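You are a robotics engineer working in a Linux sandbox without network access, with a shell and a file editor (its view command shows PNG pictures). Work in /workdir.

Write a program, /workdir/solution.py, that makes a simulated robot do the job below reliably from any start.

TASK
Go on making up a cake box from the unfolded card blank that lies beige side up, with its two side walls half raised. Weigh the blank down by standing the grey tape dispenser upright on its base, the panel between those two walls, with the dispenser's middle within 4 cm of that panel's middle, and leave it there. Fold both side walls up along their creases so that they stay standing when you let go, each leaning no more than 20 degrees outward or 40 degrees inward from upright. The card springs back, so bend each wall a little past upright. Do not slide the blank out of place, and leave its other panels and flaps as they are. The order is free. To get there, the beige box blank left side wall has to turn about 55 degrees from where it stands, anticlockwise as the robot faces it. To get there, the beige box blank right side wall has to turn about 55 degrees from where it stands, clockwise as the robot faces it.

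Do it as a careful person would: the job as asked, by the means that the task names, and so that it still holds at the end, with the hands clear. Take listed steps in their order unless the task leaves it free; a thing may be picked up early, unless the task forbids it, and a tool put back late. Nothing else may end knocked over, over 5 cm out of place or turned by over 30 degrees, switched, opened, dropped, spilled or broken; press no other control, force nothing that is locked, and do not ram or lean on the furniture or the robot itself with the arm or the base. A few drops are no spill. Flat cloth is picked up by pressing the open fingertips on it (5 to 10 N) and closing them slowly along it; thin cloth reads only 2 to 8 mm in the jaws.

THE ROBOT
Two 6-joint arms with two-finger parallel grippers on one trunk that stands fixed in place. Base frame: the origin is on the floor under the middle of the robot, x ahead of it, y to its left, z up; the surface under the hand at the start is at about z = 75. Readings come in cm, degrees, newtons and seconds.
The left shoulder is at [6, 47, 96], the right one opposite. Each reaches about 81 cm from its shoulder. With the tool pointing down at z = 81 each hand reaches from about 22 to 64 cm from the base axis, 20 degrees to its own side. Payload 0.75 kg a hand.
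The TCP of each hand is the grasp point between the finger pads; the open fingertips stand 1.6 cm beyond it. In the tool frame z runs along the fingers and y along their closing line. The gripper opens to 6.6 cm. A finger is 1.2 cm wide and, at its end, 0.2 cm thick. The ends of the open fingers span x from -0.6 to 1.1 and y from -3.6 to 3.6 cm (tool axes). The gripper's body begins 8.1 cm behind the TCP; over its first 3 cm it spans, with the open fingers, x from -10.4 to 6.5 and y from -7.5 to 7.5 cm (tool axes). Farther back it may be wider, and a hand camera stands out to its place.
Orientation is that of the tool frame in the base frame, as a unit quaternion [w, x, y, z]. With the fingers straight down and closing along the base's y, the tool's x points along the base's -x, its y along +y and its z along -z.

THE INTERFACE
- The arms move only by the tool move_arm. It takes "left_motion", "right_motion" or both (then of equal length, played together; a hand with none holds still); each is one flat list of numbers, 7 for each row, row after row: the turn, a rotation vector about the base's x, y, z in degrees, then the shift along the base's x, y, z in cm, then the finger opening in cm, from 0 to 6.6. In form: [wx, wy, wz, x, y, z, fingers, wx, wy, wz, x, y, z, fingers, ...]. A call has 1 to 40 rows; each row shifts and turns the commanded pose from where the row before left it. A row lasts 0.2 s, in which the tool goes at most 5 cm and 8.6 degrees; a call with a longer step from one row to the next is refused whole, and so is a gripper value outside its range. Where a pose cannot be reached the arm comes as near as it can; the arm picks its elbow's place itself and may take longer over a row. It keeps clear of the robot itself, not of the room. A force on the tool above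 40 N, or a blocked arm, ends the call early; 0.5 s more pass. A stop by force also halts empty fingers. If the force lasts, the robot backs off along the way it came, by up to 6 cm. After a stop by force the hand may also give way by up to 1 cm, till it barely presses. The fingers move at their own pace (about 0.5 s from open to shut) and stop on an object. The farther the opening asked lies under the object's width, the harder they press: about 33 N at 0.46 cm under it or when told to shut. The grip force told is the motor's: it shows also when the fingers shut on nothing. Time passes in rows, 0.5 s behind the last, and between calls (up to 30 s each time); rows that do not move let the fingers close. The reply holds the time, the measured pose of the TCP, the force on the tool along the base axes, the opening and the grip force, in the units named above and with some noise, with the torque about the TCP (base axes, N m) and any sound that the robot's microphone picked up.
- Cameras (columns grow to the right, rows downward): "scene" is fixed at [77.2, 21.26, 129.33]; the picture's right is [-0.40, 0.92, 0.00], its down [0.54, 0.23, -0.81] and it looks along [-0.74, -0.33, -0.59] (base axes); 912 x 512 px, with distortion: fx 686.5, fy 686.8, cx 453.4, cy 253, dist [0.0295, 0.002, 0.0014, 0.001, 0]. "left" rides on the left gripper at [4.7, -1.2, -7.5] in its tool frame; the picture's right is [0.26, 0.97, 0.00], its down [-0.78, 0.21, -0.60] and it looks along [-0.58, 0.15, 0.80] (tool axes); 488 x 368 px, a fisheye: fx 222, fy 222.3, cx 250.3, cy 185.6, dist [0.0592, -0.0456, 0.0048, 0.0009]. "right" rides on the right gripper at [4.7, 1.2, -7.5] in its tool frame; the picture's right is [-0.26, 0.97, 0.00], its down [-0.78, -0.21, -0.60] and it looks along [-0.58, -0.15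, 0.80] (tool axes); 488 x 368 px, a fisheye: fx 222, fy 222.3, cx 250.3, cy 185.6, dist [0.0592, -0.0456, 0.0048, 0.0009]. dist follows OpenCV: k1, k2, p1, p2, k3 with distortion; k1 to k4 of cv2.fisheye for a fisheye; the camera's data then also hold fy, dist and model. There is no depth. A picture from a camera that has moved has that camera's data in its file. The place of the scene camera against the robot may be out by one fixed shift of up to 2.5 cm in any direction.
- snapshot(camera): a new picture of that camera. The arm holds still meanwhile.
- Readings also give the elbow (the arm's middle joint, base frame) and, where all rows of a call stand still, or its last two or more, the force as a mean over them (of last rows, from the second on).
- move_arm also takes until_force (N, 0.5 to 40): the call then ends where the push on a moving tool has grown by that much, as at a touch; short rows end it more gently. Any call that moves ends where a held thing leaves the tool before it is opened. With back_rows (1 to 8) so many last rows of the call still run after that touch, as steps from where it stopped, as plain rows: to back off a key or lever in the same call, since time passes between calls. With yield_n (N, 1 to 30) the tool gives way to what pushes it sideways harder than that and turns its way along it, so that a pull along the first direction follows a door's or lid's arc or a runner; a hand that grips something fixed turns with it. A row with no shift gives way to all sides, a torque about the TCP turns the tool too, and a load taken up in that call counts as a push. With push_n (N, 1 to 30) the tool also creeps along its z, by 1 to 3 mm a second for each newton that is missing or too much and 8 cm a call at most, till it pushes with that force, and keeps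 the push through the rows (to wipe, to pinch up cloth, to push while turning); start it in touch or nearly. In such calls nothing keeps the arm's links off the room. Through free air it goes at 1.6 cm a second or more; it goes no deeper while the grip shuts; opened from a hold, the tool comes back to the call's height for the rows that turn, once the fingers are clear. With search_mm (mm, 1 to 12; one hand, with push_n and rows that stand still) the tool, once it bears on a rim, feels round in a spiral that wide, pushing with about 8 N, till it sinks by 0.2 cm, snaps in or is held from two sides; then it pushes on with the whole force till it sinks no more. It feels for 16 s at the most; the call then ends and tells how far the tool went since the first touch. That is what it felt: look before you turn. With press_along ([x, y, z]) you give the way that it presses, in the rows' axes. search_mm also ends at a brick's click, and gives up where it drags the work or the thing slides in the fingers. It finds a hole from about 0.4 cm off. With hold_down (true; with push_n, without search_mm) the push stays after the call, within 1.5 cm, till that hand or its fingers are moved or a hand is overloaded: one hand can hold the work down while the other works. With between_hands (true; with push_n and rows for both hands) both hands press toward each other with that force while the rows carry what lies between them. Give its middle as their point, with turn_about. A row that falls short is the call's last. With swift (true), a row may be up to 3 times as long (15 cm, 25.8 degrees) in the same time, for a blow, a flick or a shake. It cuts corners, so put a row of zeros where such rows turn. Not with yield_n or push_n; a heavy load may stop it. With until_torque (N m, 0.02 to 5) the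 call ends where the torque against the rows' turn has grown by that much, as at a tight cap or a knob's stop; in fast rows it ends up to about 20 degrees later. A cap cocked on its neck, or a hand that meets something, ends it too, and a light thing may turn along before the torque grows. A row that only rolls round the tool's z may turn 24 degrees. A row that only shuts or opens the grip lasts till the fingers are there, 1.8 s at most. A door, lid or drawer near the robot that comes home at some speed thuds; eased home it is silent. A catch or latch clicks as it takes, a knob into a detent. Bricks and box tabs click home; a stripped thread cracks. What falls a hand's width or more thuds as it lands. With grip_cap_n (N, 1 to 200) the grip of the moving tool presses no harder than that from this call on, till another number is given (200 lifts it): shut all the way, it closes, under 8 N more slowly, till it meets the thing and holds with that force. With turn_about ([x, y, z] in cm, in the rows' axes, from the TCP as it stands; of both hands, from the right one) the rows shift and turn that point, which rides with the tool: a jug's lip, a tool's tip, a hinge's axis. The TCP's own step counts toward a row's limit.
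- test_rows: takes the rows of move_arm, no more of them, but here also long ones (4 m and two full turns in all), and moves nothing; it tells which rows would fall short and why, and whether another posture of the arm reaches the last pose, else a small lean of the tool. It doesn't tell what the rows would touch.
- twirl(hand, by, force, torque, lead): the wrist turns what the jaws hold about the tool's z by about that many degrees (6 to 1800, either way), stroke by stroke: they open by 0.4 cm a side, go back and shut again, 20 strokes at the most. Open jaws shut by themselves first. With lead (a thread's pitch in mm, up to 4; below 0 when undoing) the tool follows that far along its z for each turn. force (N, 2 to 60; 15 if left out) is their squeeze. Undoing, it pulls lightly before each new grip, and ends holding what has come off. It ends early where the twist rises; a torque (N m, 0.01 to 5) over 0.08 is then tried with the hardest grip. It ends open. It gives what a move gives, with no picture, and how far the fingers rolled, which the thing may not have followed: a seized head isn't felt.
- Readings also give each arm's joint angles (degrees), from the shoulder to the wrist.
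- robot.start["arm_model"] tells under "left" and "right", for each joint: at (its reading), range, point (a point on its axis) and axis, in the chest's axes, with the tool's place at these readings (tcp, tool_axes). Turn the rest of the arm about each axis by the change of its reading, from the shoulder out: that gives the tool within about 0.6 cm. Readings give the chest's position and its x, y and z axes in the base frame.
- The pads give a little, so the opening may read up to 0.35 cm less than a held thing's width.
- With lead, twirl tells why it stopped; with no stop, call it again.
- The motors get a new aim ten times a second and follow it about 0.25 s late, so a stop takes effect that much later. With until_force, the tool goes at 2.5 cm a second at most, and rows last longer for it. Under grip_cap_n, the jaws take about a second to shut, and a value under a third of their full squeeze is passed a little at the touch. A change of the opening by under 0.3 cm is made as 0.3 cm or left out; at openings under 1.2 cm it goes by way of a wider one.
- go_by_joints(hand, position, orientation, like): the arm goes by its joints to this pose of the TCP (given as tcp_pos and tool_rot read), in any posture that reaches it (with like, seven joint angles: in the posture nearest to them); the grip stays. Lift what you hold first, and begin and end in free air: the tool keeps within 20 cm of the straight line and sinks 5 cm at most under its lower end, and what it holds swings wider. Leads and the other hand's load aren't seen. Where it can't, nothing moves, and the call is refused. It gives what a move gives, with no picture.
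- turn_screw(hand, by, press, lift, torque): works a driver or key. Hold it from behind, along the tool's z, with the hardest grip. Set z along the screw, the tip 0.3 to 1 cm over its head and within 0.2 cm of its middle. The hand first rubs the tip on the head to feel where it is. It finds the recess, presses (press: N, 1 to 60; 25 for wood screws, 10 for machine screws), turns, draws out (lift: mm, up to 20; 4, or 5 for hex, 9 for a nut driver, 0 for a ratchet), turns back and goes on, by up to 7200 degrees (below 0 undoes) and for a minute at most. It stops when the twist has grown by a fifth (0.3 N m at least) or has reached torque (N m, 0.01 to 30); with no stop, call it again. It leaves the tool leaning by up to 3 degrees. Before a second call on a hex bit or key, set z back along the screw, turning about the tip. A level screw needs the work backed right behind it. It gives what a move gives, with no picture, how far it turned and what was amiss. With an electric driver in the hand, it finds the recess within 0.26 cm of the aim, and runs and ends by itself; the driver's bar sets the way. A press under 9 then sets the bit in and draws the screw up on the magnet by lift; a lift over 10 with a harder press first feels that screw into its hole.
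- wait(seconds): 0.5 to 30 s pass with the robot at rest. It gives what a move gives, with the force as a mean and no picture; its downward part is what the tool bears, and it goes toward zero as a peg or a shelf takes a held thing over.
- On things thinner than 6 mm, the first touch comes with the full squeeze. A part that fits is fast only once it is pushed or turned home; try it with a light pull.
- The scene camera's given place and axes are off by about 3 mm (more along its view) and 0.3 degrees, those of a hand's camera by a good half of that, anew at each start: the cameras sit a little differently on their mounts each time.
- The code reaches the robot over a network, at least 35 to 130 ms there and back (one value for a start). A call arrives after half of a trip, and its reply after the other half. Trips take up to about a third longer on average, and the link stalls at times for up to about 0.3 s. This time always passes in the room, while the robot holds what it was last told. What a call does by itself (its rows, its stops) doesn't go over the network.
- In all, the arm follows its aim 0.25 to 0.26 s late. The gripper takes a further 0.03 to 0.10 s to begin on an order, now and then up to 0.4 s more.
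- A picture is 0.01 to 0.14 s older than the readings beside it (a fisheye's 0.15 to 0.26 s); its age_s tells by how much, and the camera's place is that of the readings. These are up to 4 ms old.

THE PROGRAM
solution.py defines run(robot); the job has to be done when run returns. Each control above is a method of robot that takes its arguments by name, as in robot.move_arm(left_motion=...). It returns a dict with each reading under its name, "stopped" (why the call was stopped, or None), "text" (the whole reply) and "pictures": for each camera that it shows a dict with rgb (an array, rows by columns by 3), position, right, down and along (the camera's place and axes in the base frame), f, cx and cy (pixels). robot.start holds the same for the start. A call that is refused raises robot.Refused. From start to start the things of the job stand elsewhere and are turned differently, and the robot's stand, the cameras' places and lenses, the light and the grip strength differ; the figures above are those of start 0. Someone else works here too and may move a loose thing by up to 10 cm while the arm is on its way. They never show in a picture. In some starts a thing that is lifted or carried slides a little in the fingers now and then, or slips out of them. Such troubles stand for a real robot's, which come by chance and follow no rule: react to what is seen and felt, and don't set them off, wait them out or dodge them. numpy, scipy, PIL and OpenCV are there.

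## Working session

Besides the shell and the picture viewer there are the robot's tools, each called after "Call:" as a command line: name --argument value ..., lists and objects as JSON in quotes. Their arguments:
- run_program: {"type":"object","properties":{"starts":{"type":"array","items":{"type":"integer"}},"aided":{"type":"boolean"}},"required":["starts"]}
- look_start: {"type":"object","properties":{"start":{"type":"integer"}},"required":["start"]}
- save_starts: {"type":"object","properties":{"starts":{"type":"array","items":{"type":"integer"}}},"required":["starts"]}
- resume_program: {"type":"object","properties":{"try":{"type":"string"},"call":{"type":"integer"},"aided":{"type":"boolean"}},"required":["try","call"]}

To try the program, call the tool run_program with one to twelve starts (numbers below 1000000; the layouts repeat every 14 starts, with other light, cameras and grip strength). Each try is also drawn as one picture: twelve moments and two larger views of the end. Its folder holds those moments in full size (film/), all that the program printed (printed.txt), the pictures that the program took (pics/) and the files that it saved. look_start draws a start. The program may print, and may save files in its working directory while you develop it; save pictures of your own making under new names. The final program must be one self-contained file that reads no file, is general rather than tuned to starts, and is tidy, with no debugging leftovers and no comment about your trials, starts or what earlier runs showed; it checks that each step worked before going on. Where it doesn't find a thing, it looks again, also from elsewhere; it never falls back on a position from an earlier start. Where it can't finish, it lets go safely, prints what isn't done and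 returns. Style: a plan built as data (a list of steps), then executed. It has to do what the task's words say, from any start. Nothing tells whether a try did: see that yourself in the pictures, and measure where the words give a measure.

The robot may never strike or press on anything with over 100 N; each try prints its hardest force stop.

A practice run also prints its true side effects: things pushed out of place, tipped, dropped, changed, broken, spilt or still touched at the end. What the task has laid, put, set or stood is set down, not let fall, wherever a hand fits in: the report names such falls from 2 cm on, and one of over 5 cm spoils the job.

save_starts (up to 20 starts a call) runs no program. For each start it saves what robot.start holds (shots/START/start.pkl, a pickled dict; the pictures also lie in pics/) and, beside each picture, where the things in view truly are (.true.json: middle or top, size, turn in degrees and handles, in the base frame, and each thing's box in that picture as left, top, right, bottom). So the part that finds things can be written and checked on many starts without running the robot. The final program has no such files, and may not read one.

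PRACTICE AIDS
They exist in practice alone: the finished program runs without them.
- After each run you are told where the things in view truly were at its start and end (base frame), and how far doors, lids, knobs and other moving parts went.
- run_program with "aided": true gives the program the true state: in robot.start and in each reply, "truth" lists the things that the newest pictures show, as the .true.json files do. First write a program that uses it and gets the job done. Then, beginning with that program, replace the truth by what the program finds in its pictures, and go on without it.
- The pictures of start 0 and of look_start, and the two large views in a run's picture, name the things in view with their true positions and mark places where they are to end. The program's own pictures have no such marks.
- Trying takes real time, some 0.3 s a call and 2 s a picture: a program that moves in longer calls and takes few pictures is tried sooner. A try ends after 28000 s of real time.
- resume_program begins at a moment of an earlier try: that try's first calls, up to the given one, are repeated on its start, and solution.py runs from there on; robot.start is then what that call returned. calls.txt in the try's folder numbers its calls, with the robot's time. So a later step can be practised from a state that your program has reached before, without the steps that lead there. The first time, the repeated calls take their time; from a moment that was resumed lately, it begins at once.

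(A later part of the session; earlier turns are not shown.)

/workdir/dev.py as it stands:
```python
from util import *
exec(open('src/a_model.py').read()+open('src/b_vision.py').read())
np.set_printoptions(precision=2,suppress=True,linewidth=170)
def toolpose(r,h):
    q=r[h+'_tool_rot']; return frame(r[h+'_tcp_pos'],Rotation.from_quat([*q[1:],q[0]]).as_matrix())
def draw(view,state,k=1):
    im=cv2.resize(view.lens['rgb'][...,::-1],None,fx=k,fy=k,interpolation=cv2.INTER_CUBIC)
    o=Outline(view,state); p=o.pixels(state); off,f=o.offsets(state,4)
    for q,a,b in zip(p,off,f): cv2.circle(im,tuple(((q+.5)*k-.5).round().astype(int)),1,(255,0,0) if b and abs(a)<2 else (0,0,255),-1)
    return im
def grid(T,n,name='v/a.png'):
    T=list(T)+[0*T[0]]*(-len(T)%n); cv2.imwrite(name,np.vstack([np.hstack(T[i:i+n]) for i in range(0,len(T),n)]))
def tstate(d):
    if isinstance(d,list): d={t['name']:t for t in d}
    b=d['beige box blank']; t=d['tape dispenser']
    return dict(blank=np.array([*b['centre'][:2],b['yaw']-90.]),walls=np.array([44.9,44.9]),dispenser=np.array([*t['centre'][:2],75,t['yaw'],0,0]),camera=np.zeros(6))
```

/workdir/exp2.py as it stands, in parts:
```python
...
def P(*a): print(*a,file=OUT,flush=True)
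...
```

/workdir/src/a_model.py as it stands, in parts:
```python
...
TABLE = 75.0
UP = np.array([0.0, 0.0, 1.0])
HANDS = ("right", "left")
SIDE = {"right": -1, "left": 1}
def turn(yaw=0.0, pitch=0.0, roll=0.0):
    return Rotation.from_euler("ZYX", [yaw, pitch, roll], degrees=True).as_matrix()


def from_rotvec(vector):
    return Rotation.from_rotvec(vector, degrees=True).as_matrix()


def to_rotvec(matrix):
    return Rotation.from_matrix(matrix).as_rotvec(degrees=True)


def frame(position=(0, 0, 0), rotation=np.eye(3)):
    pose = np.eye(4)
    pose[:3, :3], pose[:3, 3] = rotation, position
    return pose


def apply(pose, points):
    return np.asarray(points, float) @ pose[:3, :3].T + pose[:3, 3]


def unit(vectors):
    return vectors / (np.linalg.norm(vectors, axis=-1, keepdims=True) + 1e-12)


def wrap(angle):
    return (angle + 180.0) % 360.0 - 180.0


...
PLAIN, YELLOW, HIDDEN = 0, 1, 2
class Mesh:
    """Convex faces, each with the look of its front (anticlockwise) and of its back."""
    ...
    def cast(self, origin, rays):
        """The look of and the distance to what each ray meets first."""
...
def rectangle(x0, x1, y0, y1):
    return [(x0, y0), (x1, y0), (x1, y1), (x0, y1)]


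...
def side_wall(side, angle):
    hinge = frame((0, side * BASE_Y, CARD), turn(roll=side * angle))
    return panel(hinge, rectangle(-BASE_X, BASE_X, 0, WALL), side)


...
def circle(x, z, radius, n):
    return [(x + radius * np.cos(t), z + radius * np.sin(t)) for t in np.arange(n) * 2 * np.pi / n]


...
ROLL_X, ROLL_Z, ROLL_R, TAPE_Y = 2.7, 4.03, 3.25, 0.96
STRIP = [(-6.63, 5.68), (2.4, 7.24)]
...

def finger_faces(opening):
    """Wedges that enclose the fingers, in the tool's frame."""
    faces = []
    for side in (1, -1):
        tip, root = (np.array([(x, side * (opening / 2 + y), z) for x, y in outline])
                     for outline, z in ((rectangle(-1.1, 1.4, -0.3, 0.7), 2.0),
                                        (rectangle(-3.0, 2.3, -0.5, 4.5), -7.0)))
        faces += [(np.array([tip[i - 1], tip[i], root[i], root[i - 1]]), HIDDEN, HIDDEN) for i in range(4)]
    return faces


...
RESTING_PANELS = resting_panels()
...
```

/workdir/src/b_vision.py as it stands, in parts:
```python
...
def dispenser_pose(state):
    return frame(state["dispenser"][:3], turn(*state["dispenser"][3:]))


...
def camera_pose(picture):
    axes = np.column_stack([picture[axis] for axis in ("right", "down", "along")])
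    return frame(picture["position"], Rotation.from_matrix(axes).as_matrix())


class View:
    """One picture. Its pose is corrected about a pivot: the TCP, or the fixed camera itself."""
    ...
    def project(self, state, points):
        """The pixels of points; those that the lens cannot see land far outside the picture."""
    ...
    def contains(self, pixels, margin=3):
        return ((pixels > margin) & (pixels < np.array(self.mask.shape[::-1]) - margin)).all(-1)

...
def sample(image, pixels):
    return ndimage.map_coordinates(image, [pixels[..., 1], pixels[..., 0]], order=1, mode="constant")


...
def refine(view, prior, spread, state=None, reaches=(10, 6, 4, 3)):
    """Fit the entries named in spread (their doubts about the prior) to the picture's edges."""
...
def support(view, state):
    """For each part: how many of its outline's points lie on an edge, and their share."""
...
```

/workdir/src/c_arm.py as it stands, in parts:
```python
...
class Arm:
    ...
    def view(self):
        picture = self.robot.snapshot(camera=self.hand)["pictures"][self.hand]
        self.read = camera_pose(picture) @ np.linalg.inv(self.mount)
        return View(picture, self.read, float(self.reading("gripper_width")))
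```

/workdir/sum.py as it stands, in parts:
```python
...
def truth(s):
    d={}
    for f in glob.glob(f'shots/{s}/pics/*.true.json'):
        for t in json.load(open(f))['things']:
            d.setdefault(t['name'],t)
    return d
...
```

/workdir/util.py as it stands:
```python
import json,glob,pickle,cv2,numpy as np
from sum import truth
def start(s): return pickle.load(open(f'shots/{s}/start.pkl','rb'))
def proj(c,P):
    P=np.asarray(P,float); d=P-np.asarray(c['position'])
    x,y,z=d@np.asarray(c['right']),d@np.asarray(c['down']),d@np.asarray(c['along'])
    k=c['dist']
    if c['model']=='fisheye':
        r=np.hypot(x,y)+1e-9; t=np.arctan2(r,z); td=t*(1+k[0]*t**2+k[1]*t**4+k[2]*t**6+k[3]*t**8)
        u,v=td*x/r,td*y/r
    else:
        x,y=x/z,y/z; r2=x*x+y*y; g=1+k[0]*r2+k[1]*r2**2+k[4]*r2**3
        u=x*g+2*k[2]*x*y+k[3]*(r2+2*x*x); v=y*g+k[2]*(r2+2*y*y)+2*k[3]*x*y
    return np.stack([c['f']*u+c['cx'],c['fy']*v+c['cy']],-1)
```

View /workdir/v/a.png

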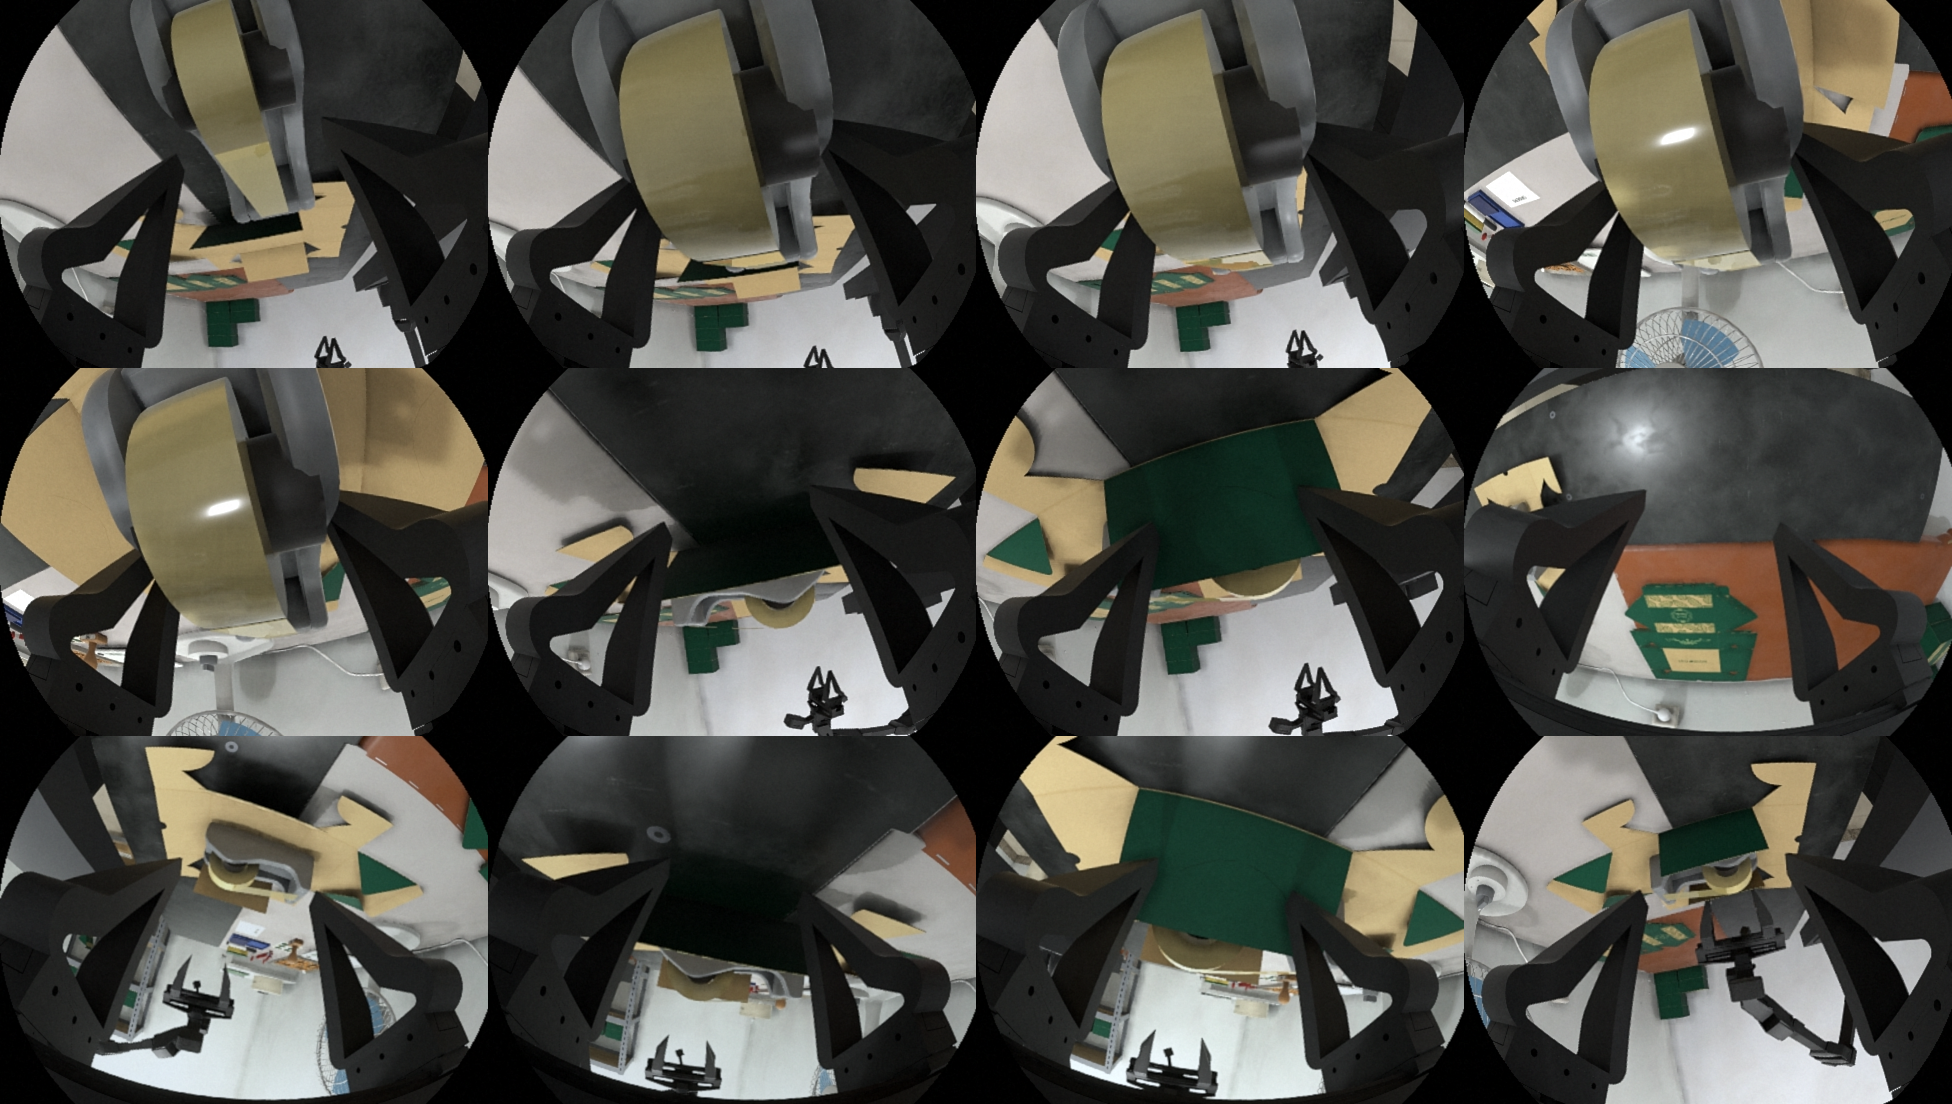

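View /workdir/runs/004_start10/film.png

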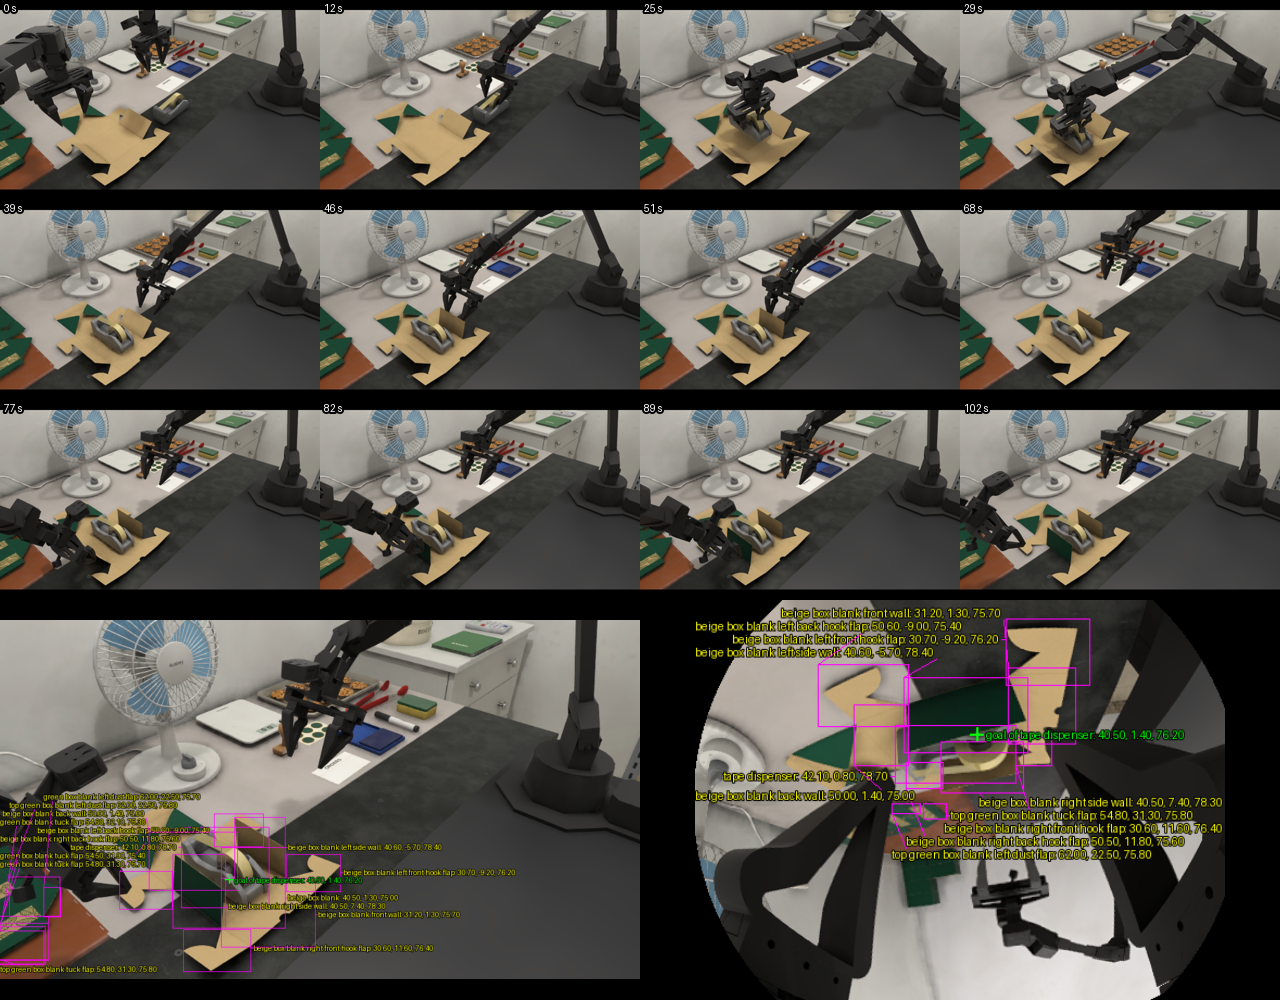

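```bash
cd /workdir; cat > t3.py <<'E'
from dev import *
import sys
def fk(m,q):
    T=np.eye(4); J=[]
    for i in (0,1,3,4,5,6):
        ax=np.array(m['axis'][i]); p=np.array(m['point'][i])+[0,0,96]; J.append((T[:3,:3]@ax,apply(T,p)))
        R=from_rotvec(ax*(q[i]-m['at'][i])); T=T@frame(p-R@p,R)
    t=apply(T,np.array(m['tcp'])+[0,0,96])
    return t,np.array([np.r_[a,np.cross(a,t-p)*np.pi/180] for a,p in J]).T
for f,sl in (('runs/002_start2',slice(0,13)),('runs/004_start10',slice(0,24))):
  L=pickle.load(open(f+'/log.pkl','rb'))
  if len(L[0])==2: continue
  s=L[0][2]; cmd={h:toolpose(s,h) for h in HANDS}; q0={h:np.array(s[h+'_joint angles']) for h in HANDS}
  for n,k,r in [l for l in L if l[0]=='move_arm'][sl]:
    h='left' if 'left_motion' in k else 'right'
    for row in np.reshape(k[h+'_motion'],(-1,7)): cmd[h]=frame(cmd[h][:3,3]+row[3:6],from_rotvec(row[:3])@cmd[h][:3,:3])
    q=np.array(r[h+'_joint angles']); t,J=fk(s['arm_model'][h],q); P=toolpose(r,h)
    lag=np.linalg.solve(J,np.r_[to_rotvec(cmd[h][:3,:3]@P[:3,:3].T),cmd[h][:3,3]-P[:3,3]])
    print(h[0],np.delete(q-q0[h],2).round(1),lag,round(np.linalg.norm(t-P[:3,3]),2),r[h+'_gripper_width']); q0[h]=q
T=[]
for h in HANDS:
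  for s in (10,2,4,7):
    r=start(s); tp=toolpose(r,h); v=View(r['pictures'][h],tp,6.6); k=2.5
    im=cv2.convertScaleAbs(cv2.resize(v.lens['rgb'][100:200,160:350,::-1],None,fx=k,fy=k,interpolation=cv2.INTER_CUBIC),alpha=2.5)
    for y in(-3.3,3.3):
        p=(v.project(dict(camera=np.zeros(6)),apply(tp,[(-.6,y,1.6),(.6,y,1.6)]))-[160,100]+.5)*k
        cv2.line(im,*[tuple(a) for a in p.astype(int)],(0,0,255),1)
    T.append(im)
grid(T,4)
E
python3 t3.py
```

```text
l [-30.5 -39.6  46.7   0.8  -7.3 -50.6] [ 0.33 -0.87  1.49 -0.76 -1.14  0.59] 0.01 6.59
r [ -14.8  -10.    39.    26.4  -36.3 -121.7] [ 0.6   0.85  0.85 -0.92 -2.66  0.96] 0.02 6.59
r [0. 0. 0. 0. 0. 0.] [ 0.61  0.85  0.78 -0.93 -2.59  0.92] 0.05 6.59
r [  1.4   3.8   3.6  -0.3 -10.    2.5] [ 0.73  1.06  0.57 -0.88 -2.5   1.21] 0.05 6.59
r [ 0.   2.4  0.7  3.1 -2.8 -3.4] [ 0.7   0.8   0.64 -0.92 -2.44  1.04] 0.09 6.59
r [ 0.1  0.1  0.3 -0.3 -0.3  0.1] [ 0.71  0.28  0.55 -1.11 -1.89  1.15] 0.02 6.59
r [ 0.   5.9  0.8  6.9 -5.8 -7.9] [ 0.68  1.03  0.64  0.01 -2.56 -0.23] 0.07 6.59
r [ 0.1  0.   0.1  0.3 -0.2 -0.3] [ 0.64  1.12  0.41 -0.3  -2.37  0.23] 0.05 5.78
r [ -0.5 -10.4  -3.1 -11.9  16.3  13.6] [ 0.48 -2.28 -0.11 -0.74 -1.81  1.07] 0.06 5.78
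r [ 28.8  39.  -72.7 -41.   31.1 138.8] [-0.08  0.53 -2.49  0.11  0.97 -0.09] 0.1 5.78
r [  0.1   1.7   5.7  -0.4 -11.2   4.1] [ 0.03  0.29 -1.54  0.23  0.3  -0.44] 0.07 5.78
r [ 0.7  1.9  1.2 -1.7 -2.7  1.7] [ 0.16  0.67 -1.74 -0.25  0.57 -0.06] 0.03 5.78
r [ 0.1  1.9 -0.2 -0.2 -0.8  0.3] [-0.04  0.66 -2.08  0.25  0.71 -0.42] 0.06 5.78
r [ 0.1  0.3 -0.3 -0.2  0.   0.3] [-0.2   0.77 -1.91  0.12  0.38 -0.32] 0.05 5.78
r [ 0.   0.  -0.2 -0.7 -0.1  0.3] [-0.21  0.72 -1.73  0.74  0.45 -0.61] 0.04 6.59
r [ 0.  -5.4 -4.1  1.6 11.2 -4.3] [-0.01 -1.61 -2.05  0.5   1.25 -0.43] 0.05 6.59
r [ -28.3  -33.1   57.8   67.6  -26.8 -158.1] [ 0.16 -1.75  1.02  0.12 -1.72 -0.5 ] 0.05 6.59
r [ 0.8 12.1  0.3  5.6 -7.9 -8.6] [ 0.52  0.57  0.12  0.18 -2.31 -0.55] 0.03 6.59
r [ 2.4  3.8 -1.8  1.5 -4.  -0.6] [ 0.59  0.67  0.    1.08 -2.64 -1.31] 0.04 6.59
r [ 3.  -0.1 -4.1 -4.7  2.2  8.8] [ 0.57 -0.09 -0.48  0.06 -1.66  0.04] 0.02 6.59
r [ 1.2  0.  -2.1 -2.   0.3  3.4] [ 0.64  0.21 -0.27  0.3  -1.8  -0.26] 0.06 6.59
r [ 1.2  0.4 -2.1 -1.4  0.2  2.6] [ 0.68  0.71 -0.45 -0.24 -1.68  0.35] 0.06 6.59
r [ 0.8  0.8 -1.4 -0.7  0.   1.5] [ 0.64  0.83 -0.57 -0.27 -1.67  0.43] 0.02 6.59
r [ 0.7  0.9 -1.4 -0.5  0.   1.4] [ 0.63  0.98 -0.66 -0.13 -1.74  0.1 ] 0.02 6.59
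```

View /workdir/v/a.png

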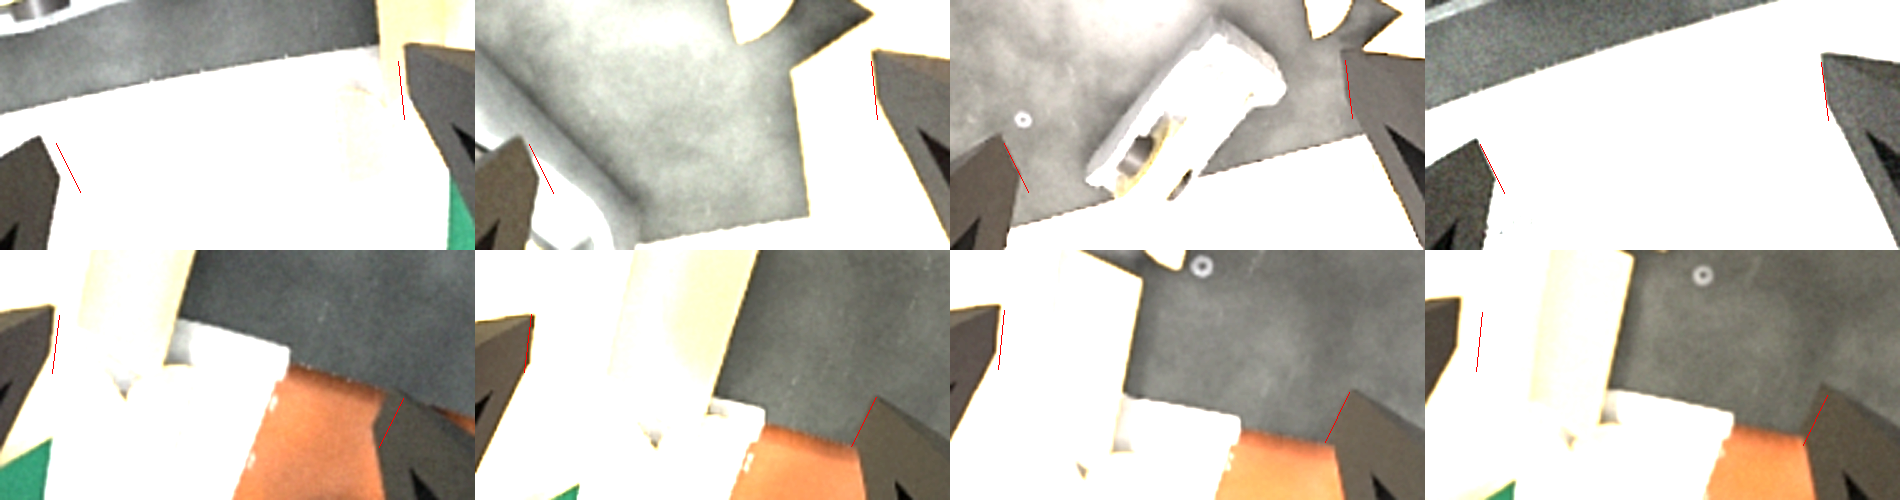

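```bash
cd /workdir; cat > t4.py <<'E'
from dev import *
acc=[0,0]; k=60
for h in HANDS:
  for s in range(20):
    r=start(s); tp=toolpose(r,h); v=View(r['pictures'][h],tp,6.6)
    Z,X=np.meshgrid(np.arange(3,-4,-1/k),np.arange(-3,4,1/k),indexing='ij')
    for i,y in enumerate((-3.4,3.4)):
        p=v.project(dict(camera=np.zeros(6)),apply(tp,np.stack([X,0*X-y*SIDE[h],Z],-1))).astype(np.float32)
        acc[i]=acc[i]+cv2.remap(v.lens['rgb'][...,::-1],p[...,0],p[...,1],cv2.INTER_LINEAR)/40
T=[cv2.convertScaleAbs(a,alpha=1.8) for a in acc]
for im in T:
  for x in range(-2,4):
    for z in range(-3,3): cv2.drawMarker(im,((x+3)*k,(3-z)*k),(0,0,255) if x==z==0 else (255,0,0),cv2.MARKER_CROSS,6)
C=pickle.load(open('calib2.pkl','rb'))
for s in (8,12):
    v=View(start(s)['pictures']['scene']); im=cv2.convertScaleAbs(v.lens['rgb'][...,::-1],alpha=1.5)
    for (x,z),c in (((17,83.3),(0,0,255)),((C[s]['blank'][0]-20,75),(0,255,0))):
        for p in v.project(C[s],[(x,y,z) for y in range(-60,60,2)]): cv2.circle(im,tuple(p.astype(int)),2,c,-1)
    T.append(cv2.resize(im[:,300:812],(420,420)))
grid(T,4)
E
python3 t4.py
```

```text
(no output)
```

View /workdir/v/a.png

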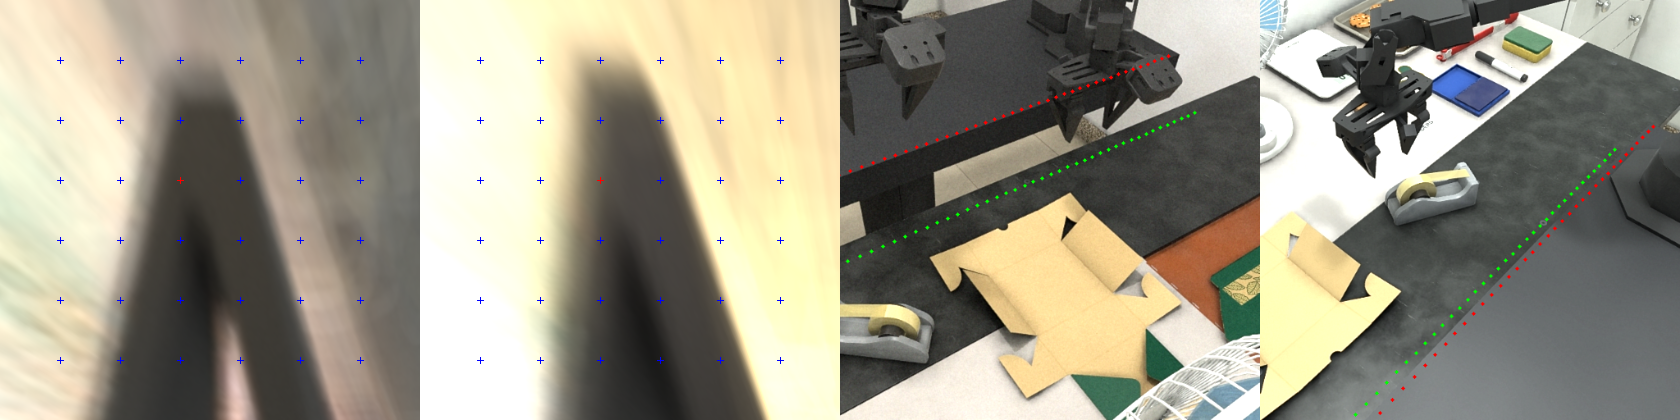

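Call:
save_starts --starts '[20,21,22,23,24,25,26,27,28,29,30,31,32,33,34,35,36,37,38,39]'

```text
shots/20: start.pkl, pics/000_scene.true.json, pics/000_right.true.json, pics/000_left.true.json
shots/21: start.pkl, pics/000_scene.true.json, pics/000_right.true.json, pics/000_left.true.json
shots/22: start.pkl, pics/000_scene.true.json, pics/000_right.true.json, pics/000_left.true.json
shots/23: start.pkl, pics/000_scene.true.json, pics/000_right.true.json, pics/000_left.true.json
shots/24: start.pkl, pics/000_scene.true.json, pics/000_right.true.json, pics/000_left.true.json
shots/25: start.pkl, pics/000_scene.true.json, pics/000_right.true.json, pics/000_left.true.json
shots/26: start.pkl, pics/000_scene.true.json, pics/000_right.true.json, pics/000_left.true.json
shots/27: start.pkl, pics/000_scene.true.json, pics/000_right.true.json, pics/000_left.true.json
shots/28: start.pkl, pics/000_scene.true.json, pics/000_right.true.json, pics/000_left.true.json
shots/29: start.pkl, pics/000_scene.true.json, pics/000_right.true.json, pics/000_left.true.json
shots/30: start.pkl, pics/000_scene.true.json, pics/000_right.true.json, pics/000_left.true.json
shots/31: start.pkl, pics/000_scene.true.json, pics/000_right.true.json, pics/000_left.true.json
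shots/32: start.pkl, pics/000_scene.true.json, pics/000_right.true.json, pics/000_left.true.json
shots/33: start.pkl, pics/000_scene.true.json, pics/000_right.true.json, pics/000_left.true.json
shots/34: start.pkl, pics/000_scene.true.json, pics/000_right.true.json, pics/000_left.true.json
shots/35: start.pkl, pics/000_scene.true.json, pics/000_right.true.json, pics/000_left.true.json
shots/36: start.pkl, pics/000_scene.true.json, pics/000_right.true.json, pics/000_left.true.json
shots/37: start.pkl, pics/000_scene.true.json, pics/000_right.true.json, pics/000_left.true.json
shots/38: start.pkl, pics/000_scene.true.json, pics/000_right.true.json, pics/000_left.true.json
shots/39: start.pkl, pics/000_scene.true.json, pics/000_right.true.json, pics/000_left.true.json
```

```bash
cd /workdir; python3 - <<'E'
s=open('src/a_model.py').read()
s=s.replace('''def finger_faces(opening):''','''# The outline of an open finger's end as the hand's camera sees it, in the tool's frame.
FINGER_END = np.array([(-0.65, 3.4, -0.8), (-0.25, 3.4, 1.6), (0.75, 3.4, 1.6), (0.78, 3.6, 1.6), (1.5, 4.8, -0.8)])


def finger_faces(opening):''').replace("rectangle(-1.1, 1.4, -0.3, 0.7), 2.0","rectangle(-0.6, 1.1, -0.2, 0.7), 2.0").replace("rectangle(-3.0, 2.3, -0.5, 4.5), -7.0","rectangle(-2.0, 3.3, -0.2, 5.0), -6.0")
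open('src/a_model.py','w').write(s)
E
cat >> src/b_vision.py <<'E'
def finger_shift(view, tool):
    """How far the open fingers lie from their place in a hand's picture, along the tool's axes."""
    grey = cv2.GaussianBlur(view.lens["rgb"].mean(2), (0, 0), 0.7)
    state = {"camera": np.zeros(6)}
    steps = np.arange(-0.45, 0.46, 0.03)
    shifts = np.array(list(itertools.product(steps, steps, steps[7:-7:2])))
    scores = []
    for side in (1, -1):
        corners = FINGER_END * (1, side, 1)
        points = np.linspace(corners[[0, 1, 3]], corners[[1, 2, 4]], 10)[1:-1]
        along = unit(np.diff(view.project(state, apply(tool, points[[0, -1]])), axis=0))
        inward = side * 1.5 * along[..., ::-1] * (-1, 1)
        pixels = view.project(state, apply(tool, points + shifts[:, None, None]))
        scores.append((sample(grey, pixels - inward) - sample(grey, pixels + inward)).mean((1, 2)))
    best = np.argmax((scores[0] + scores[1]) * (1 - 0.3 * (shifts ** 2).sum(1)))
    return shifts[best] if min(scores[0][best], scores[1][best]) > 25 else np.zeros(3)


def blank_probes():
    """Points that look yellow and points that do not, on and round the blank."""
    mesh = Mesh(RESTING_PANELS + [side_wall(side, 45) for side in (1, -1)])
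    x, y = np.meshgrid(np.arange(-16.0, 31, 1.5), np.arange(-16.5, 17, 1.5))
    eye = 1000 * UP
    rays = unit(np.stack([x, y, 0 * x], -1).reshape(-1, 3) - eye)
    look, distance = mesh.cast(eye, rays)
    points = eye + rays * np.minimum(distance, -eye[2] / rays[:, 2])[:, None]
    near = ndimage.binary_dilation((look == YELLOW).reshape(x.shape), iterations=2).ravel()
    return points[look == YELLOW], points[near & (look != YELLOW)]


def tape_probes():
    """Points along the top of the tape, and points beside it."""
    arc = [(x, z) for x, z in circle(ROLL_X, ROLL_Z, ROLL_R, 24) if x > ROLL_X and z > ROLL_Z + 1]
    top = np.array([(x, 0, z) for x, z in [*np.linspace(*STRIP, 12)[1:], *arc]])
    ends = [(-8.0, 0, 5.5), (-9.0, 0, 5.5), (8.0, 0, 4.0), (9.0, 0, 4.0)]
    return top, np.vstack([top + (0, 2.4, 0), top - (0, 2.4, 0), ends])


def peaks(view, state, probes, yaws, count):
    """The places (x, y, yaw) on the table where the probes agree best with the picture."""
    cell, rim = 0.5, 72
    xs, ys = np.arange(15, 70, cell), np.arange(-60, 60, cell)
    x, y = np.meshgrid(*(axis[0] + cell * np.arange(-rim, len(axis) + rim) for axis in (xs, ys)), indexing="ij")
    layers = []
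    for z in range(9):
        pixels = view.project(state, np.stack([x, y, 0 * x + TABLE + z], -1))
        layers.append(((sample(view.mask, pixels) - 0.5) * view.contains(pixels)).astype(np.float32))
    scores = np.zeros((len(yaws), len(xs), len(ys)), np.float32)
    for score, yaw in zip(scores, yaws):
        for points, sign in zip(probes, (1, -1)):
            for i, j, z in np.round(points @ turn(yaw).T / (cell, cell, 1) + (rim, rim, 0)).astype(int):
                score += layers[z][i:i + len(xs), j:j + len(ys)] * (sign / len(points))
    tops = np.argwhere((scores == ndimage.maximum_filter(scores, 7)) & (scores > 0.25))
    tops = sorted(tops, key=lambda top: -scores[tuple(top)])[:count]
    return [(xs[i], ys[j], float(yaws[k])) for k, i, j in tops]


def convincing(count, share, least=20):
    return count >= least and share >= 0.55


def find_blank(view, state, camera_doubt):
    """The state with the blank that a picture shows anywhere on the table, or None."""
    for place in peaks(view, state, blank_probes(), np.arange(-180, 180, 5), 3):
        prior = {**state, "blank": np.array(place)}
        fit = refine(view, prior, {"blank": (3, 3, 8), "camera": camera_doubt}, reaches=(16, 12, 8, 5, 3))
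        if convincing(*support(view, fit)["blank"], least=60):
            return fit
    return None


def cutter_contrast(view, state):
    """How much lighter the dispenser's cutter end looks than its dark hub."""
    grey = cv2.GaussianBlur(view.lens["rgb"].mean(2), (0, 0), 1.0) + 10
    cutter, hub = (sample(grey, view.project(state, apply(dispenser_pose(state), [(x, y, z), (x, -y, z)])))
                   for x, y, z in ((-6.7, 1.9, 5.4), (ROLL_X, 1.6, 5.6)))
    return (cutter.min() - hub.min()) / (cutter.min() + hub.min()) if min(*cutter, *hub) > 0 else 0.0


def find_dispenser(view, state):
    """The state with the upright dispenser that a picture shows anywhere on the table, or None."""
    fits = []
    for x, y, yaw in peaks(view, state, tape_probes(), np.arange(-180, 180, 6), 8):
        prior = {**state, "dispenser": np.array([x, y, TABLE, yaw, 0, 0])}
        fit = refine(view, prior, {"dispenser": (2, 2, 0.15, 12, 0.5, 0.5)})
        count, share = support(view, fit)["dispenser"]
        contrast = cutter_contrast(view, fit)
        if convincing(count, share) and contrast > -0.05:
            fits.append((share + contrast, fit))
    return max(fits, key=lambda pair: pair[0])[1] if fits else None


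E
cat > t5.py <<'E'
import dev
from dev import *
import time
from scipy.optimize import minimize
for s in range(40):
    r=start(s); v=View(r['pictures']['scene']); tr=tstate(truth(s)); t=time.time()
    f=find_blank(v,dict(walls=np.array([45.,45]),camera=np.zeros(6)),[.3,.3,.3,.01,.01,1.5])
    if f is None: print(s,'NO BLANK'); continue
    g=find_dispenser(v,f); sh=f['blank']-tr['blank']
    fs=[finger_shift(View(r['pictures'][h]),toolpose(r,h)) for h in HANDS]
    if g is None: print(s,'NO DISP'); continue
    e=g['dispenser']-tr['dispenser']
    print(s,sh,e[:2]-sh[:2],wrap(e[3]).round(1),np.array(support(v,g)['dispenser']),round(cutter_contrast(v,g),2),*fs,round(time.time()-t,1))
E
python3 t5.py | tr -s ' '
```

```text
0 [0.13 0.47 0.17] [0.11 0.03] 0.5 [61. 0.9] 0.35 [-0.06 -0.24 0.06] [0. 0. 0.] 1.3
1 [ 1.07 -0.47 -0.17] [-0.12 -0.02] -0.5 [49. 0.89] 0.19 [-0.15 -0.18 0.12] [-0.15 -0.06 0.24] 1.1
2 [-0.08 -1.6 0.01] [-0.01 0.01] 0.4 [52. 0.9] 0.25 [-0.09 -0.03 -0.06] [0. 0. 0.] 1.1
3 [-0.29 0.91 -0.02] [-0.01 0.08] 0.5 [60. 0.91] 0.31 [-0.12 -0.03 -0.06] [-0.09 -0. 0.24] 1.3
4 NO DISP
5 [ 0.28 -0.86 0.07] [0.04 0.07] -0.1 [54. 0.9] 0.33 [-0.12 -0.18 0.18] [0. 0. 0.] 1.1
6 [-0.07 -1.54 -0.07] [-0.06 0.06] 0.1 [64. 0.91] 0.25 [-0.18 -0.12 0.06] [0. 0. 0.] 1.3
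7 [ 1.08 0.46 -0.07] [-0.07 0.01] 0.3 [60. 0.97] 0.45 [-0.21 -0.03 0.24] [0. 0. 0.] 1.1
8 [-0.87 -0.62 -0.27] [-0.09 0.08] 0.1 [63. 0.9] 0.37 [-0.18 0.03 0.18] [0. 0. 0.] 1.2
9 [-0.16 -0.73 0.33] [0.15 0.04] 0.5 [63. 0.94] 0.37 [-0.03 0.09 0.18] [0. 0. 0.] 1.1
10 [ 1.13 -0.63 0.08] [0.02 0.08] 0.4 [53. 0.93] 0.31 [ 0.09 -0. -0.24] [0. 0. 0.] 1.1
11 [-1.11 0.68 0.07] [0.1 0.04] 0.4 [60. 1.] 0.4 [-0.3 -0. 0.12] [0. 0. 0.] 1.3
12 [0.96 1.2 0.06] [0.04 0.05] -0.6 [66. 0.94] 0.48 [ 0.06 -0.12 -0.06] [0. 0. 0.] 1.1
13 [0.33 1.17 0.17] [0.08 0.05] -0.0 [54. 0.93] 0.43 [-0.15 0.12 0.18] [0. 0. 0.] 1.2
14 [ 0.94 -0.61 0.06] [-0.04 0.03] 0.1 [52. 0.88] 0.29 [-0.09 -0.09 0.12] [0. 0. 0.] 1.3
15 [-1.37 0.05 0.19] [0.13 0.07] -0.1 [50. 0.91] 0.3 [-0.21 0.03 -0.24] [0. 0. 0.] 1.1
16 [ 0.32 1.28 -0.02] [0.01 0.03] 0.4 [47. 0.92] 0.32 [-0.12 -0.18 -0. ] [0. 0. 0.] 1.3
17 [ 0.55 -0.57 -0.07] [-0.01 -0.02] 0.2 [58. 0.85] 0.33 [ 0.12 0.12 -0.24] [0. 0. 0.] 1.1
18 [-0.57 0.32 -0.1 ] [-0.03 0.03] -0.3 [59. 0.88] 0.39 [ 0.06 -0.03 0.18] [0. 0. 0.] 1.3
19 [-0.84 -1.32 -0.02] [-0.01 0.02] 0.0 [41. 0.89] 0.29 [-0.03 0.09 0.24] [0. 0. 0.] 1.1
20 [ 0.21 1. -0.08] [-0.05 0.05] 0.2 [61. 0.91] 0.29 [ 0.03 -0. 0.24] [0. 0. 0.] 1.1
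21 [-0.93 -0.87 -0.06] [-0.06 0.04] 0.3 [58. 0.87] 0.23 [-0.18 -0. 0.24] [0. 0. 0.] 1.3
22 [-1. 0.11 -0.31] [-0.16 0.06] 0.2 [54. 0.76] 0.37 [ 0.12 0.15 -0.06] [0. 0. 0.] 1.2
23 [-0.06 -0.84 0.12] [0.07 0.02] 0.2 [62. 0.97] 0.38 [-0.09 0.03 0.06] [-0.24 -0.18 0.24] 1.1
24 [ 1.14 -1.24 0.11] [0.04 0.06] 0.6 [68. 0.94] 0.35 [-0.09 -0.09 -0.06] [0. 0. 0.] 1.3
25 [-1.15 0.27 0.04] [ 0.04 -0.02] 0.6 [61. 0.91] 0.36 [ 0.15 0.03 -0. ] [0. 0. 0.] 1.2
26 [-1.48 -0.33 0.08] [0.04 0. ] 0.7 [63. 0.93] 0.32 [-0.18 -0.24 0.12] [0. 0. 0.] 1.3
27 [-1.24 0.48 -0.07] [-0.01 0.05] -0.6 [54. 0.95] 0.38 [ 0.12 -0.03 0.24] [-0.24 0.15 0.24] 1.1
28 [-1.31 0.5 -0.05] [0.04 0. ] 0.2 [63. 0.89] 0.27 [-0.21 -0.18 0.24] [-0.3 0.12 0.24] 1.2
29 [-0.84 -1.36 -0.33] [-0.23 -0.06] -0.1 [58. 0.91] 0.41 [-0.06 0.15 -0.12] [0. 0. 0.] 1.4
30 [ 0.86 0.34 -0.26] [-0.07 0.04] 0.5 [63. 0.95] 0.45 [-0.15 -0.06 0.24] [0. 0. 0.] 1.2
31 [-0.18 0.99 0.17] [0.12 0.01] 0.3 [59. 0.88] 0.16 [ 0.18 0.09 -0.24] [0. 0. 0.] 1.2
32 [-0.7 -0.07 0.06] [ 0.05 -0.01] -0.3 [60. 0.97] 0.34 [ 0.03 -0.3 -0.18] [0. 0. 0.] 1.2
33 [-1.3 0.07 0.06] [ 0.02 -0.02] -0.1 [56. 0.9] 0.27 [-0.18 -0.12 0.24] [0. 0. 0.] 1.4
34 [ 0.03 -0.93 -0.15] [-0.08 -0.01] 0.4 [60. 0.9] 0.41 [-0.36 0.06 0.24] [0. 0. 0.] 1.2
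35 [ 0.2 -1.5 -0.18] [-0.14 -0.02] 0.3 [59. 0.88] 0.37 [-0.03 -0.09 -0. ] [0. 0. 0.] 1.3
36 [ 0. 0.97 -0.13] [-0.01 0.05] 0.2 [65. 0.92] 0.37 [0. 0. 0.] [0. 0. 0.] 1.3
37 [-1.71 -0.92 0.13] [0.06 0.1 ] 0.5 [58. 0.92] 0.39 [-0.18 -0.06 0.24] [-0.03 -0. 0.24] 1.4
38 [0.75 1.03 0.07] [-0.01 0.05] 0.2 [46. 0.87] 0.46 [-0. -0.06 -0.12] [0. 0. 0.] 1.2
39 [-0.01 -1.36 -0.13] [-0.01 0.04] 0.1 [42. 0.88] 0.27 [-0.03 0.03 0.06] [0. 0. 0.] 1.3
```

```bash
cd /workdir; cat > t6.py <<'E'
from dev import *
T=[]
L=pickle.load(open('runs/004_start10/log.pkl','rb'))
C=[(start(s)['pictures'][h],toolpose(start(s),h)) for s,h in((10,'right'),(0,'right'),(32,'right'),(23,'left'))]
for i,h in((39,'right'),(81,'left')):
    p=L[i][2]['pictures'][h]; C.append((p,camera_pose(p)@np.linalg.inv(camera_pose(L[0][2]['pictures'][h]))@toolpose(L[0][2],h)))
for p,tp in C:
    v=View(p); sh=finger_shift(v,tp); k=2.5; print(sh)
    im=cv2.convertScaleAbs(cv2.resize(v.lens['rgb'][100:230,130:380,::-1],None,fx=k,fy=k,interpolation=cv2.INTER_CUBIC),alpha=1.2)
    for y in(-1,1):
        q=(v.project(dict(camera=np.zeros(6)),apply(tp,FINGER_END*(1,y,1)+sh))-[130,100]+.5)*k
        cv2.polylines(im,[q.astype(np.int32)],False,(0,0,255),1)
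    T.append(im)
grid(T,3)
r=start(4); v=View(r['pictures']['scene']); f=find_blank(v,dict(walls=np.array([45.,45]),camera=np.zeros(6)),[.3,.3,.3,.01,.01,1.5])
for x, y, yaw in peaks(v, f, tape_probes(), np.arange(-180, 180, 6), 8):
    fit = refine(v, {**f, "dispenser": np.array([x, y, TABLE, yaw, 0, 0])}, {"dispenser": (2, 2, 0.15, 12, 0.5, 0.5)})
    print(x,y,yaw,fit['dispenser'],support(v, fit)["dispenser"],cutter_contrast(v,fit))
E
python3 t6.py
```

```text
[ 0.09 -0.   -0.24]
[-0.06 -0.24  0.06]
[ 0.03 -0.3  -0.18]
[-0.24 -0.18  0.24]
[ 0.09 -0.03 -0.18]
[0. 0. 0.]
43.5 -17.5 -42.0 [ 44.13 -17.71  75.   -40.11   0.01  -0.  ] (19, np.float64(0.2714285714285714)) 0.12894201442065512
43.0 -16.5 120.0 [ 43.52 -17.42  75.   131.99  -0.03   0.  ] (17, np.float64(0.2537313432835821)) -0.22449172392881414
42.0 -5.5 -162.0 [  41.85   -6.02   75.   -178.48    0.     -0.01] (12, np.float64(0.20689655172413793)) -0.09001994771856996
20.5 -58.5 36.0 [ 18.68 -60.05  75.02  20.83  -0.04   0.01] (20, np.float64(0.31746031746031744)) -0.0915163474540833
41.5 -15.0 -48.0 [ 41.45 -15.65  75.   -54.82  -0.01  -0.  ] (18, np.float64(0.2465753424657534)) -0.0176176320796979
44.5 -5.0 0.0 [45.98 -4.81 75.    2.34  0.01  0.01] (18, np.float64(0.23076923076923078)) 0.35549971405894687
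42.0 17.0 168.0 [ 43.08  16.56  75.   169.1   -0.     0.01] (9, np.float64(0.2)) 0.4926385932875709
46.5 -5.0 -168.0 [  47.17   -4.17   74.99 -163.82    0.04   -0.01] (14, np.float64(0.1686746987951807)) 0.13960861565204366
```

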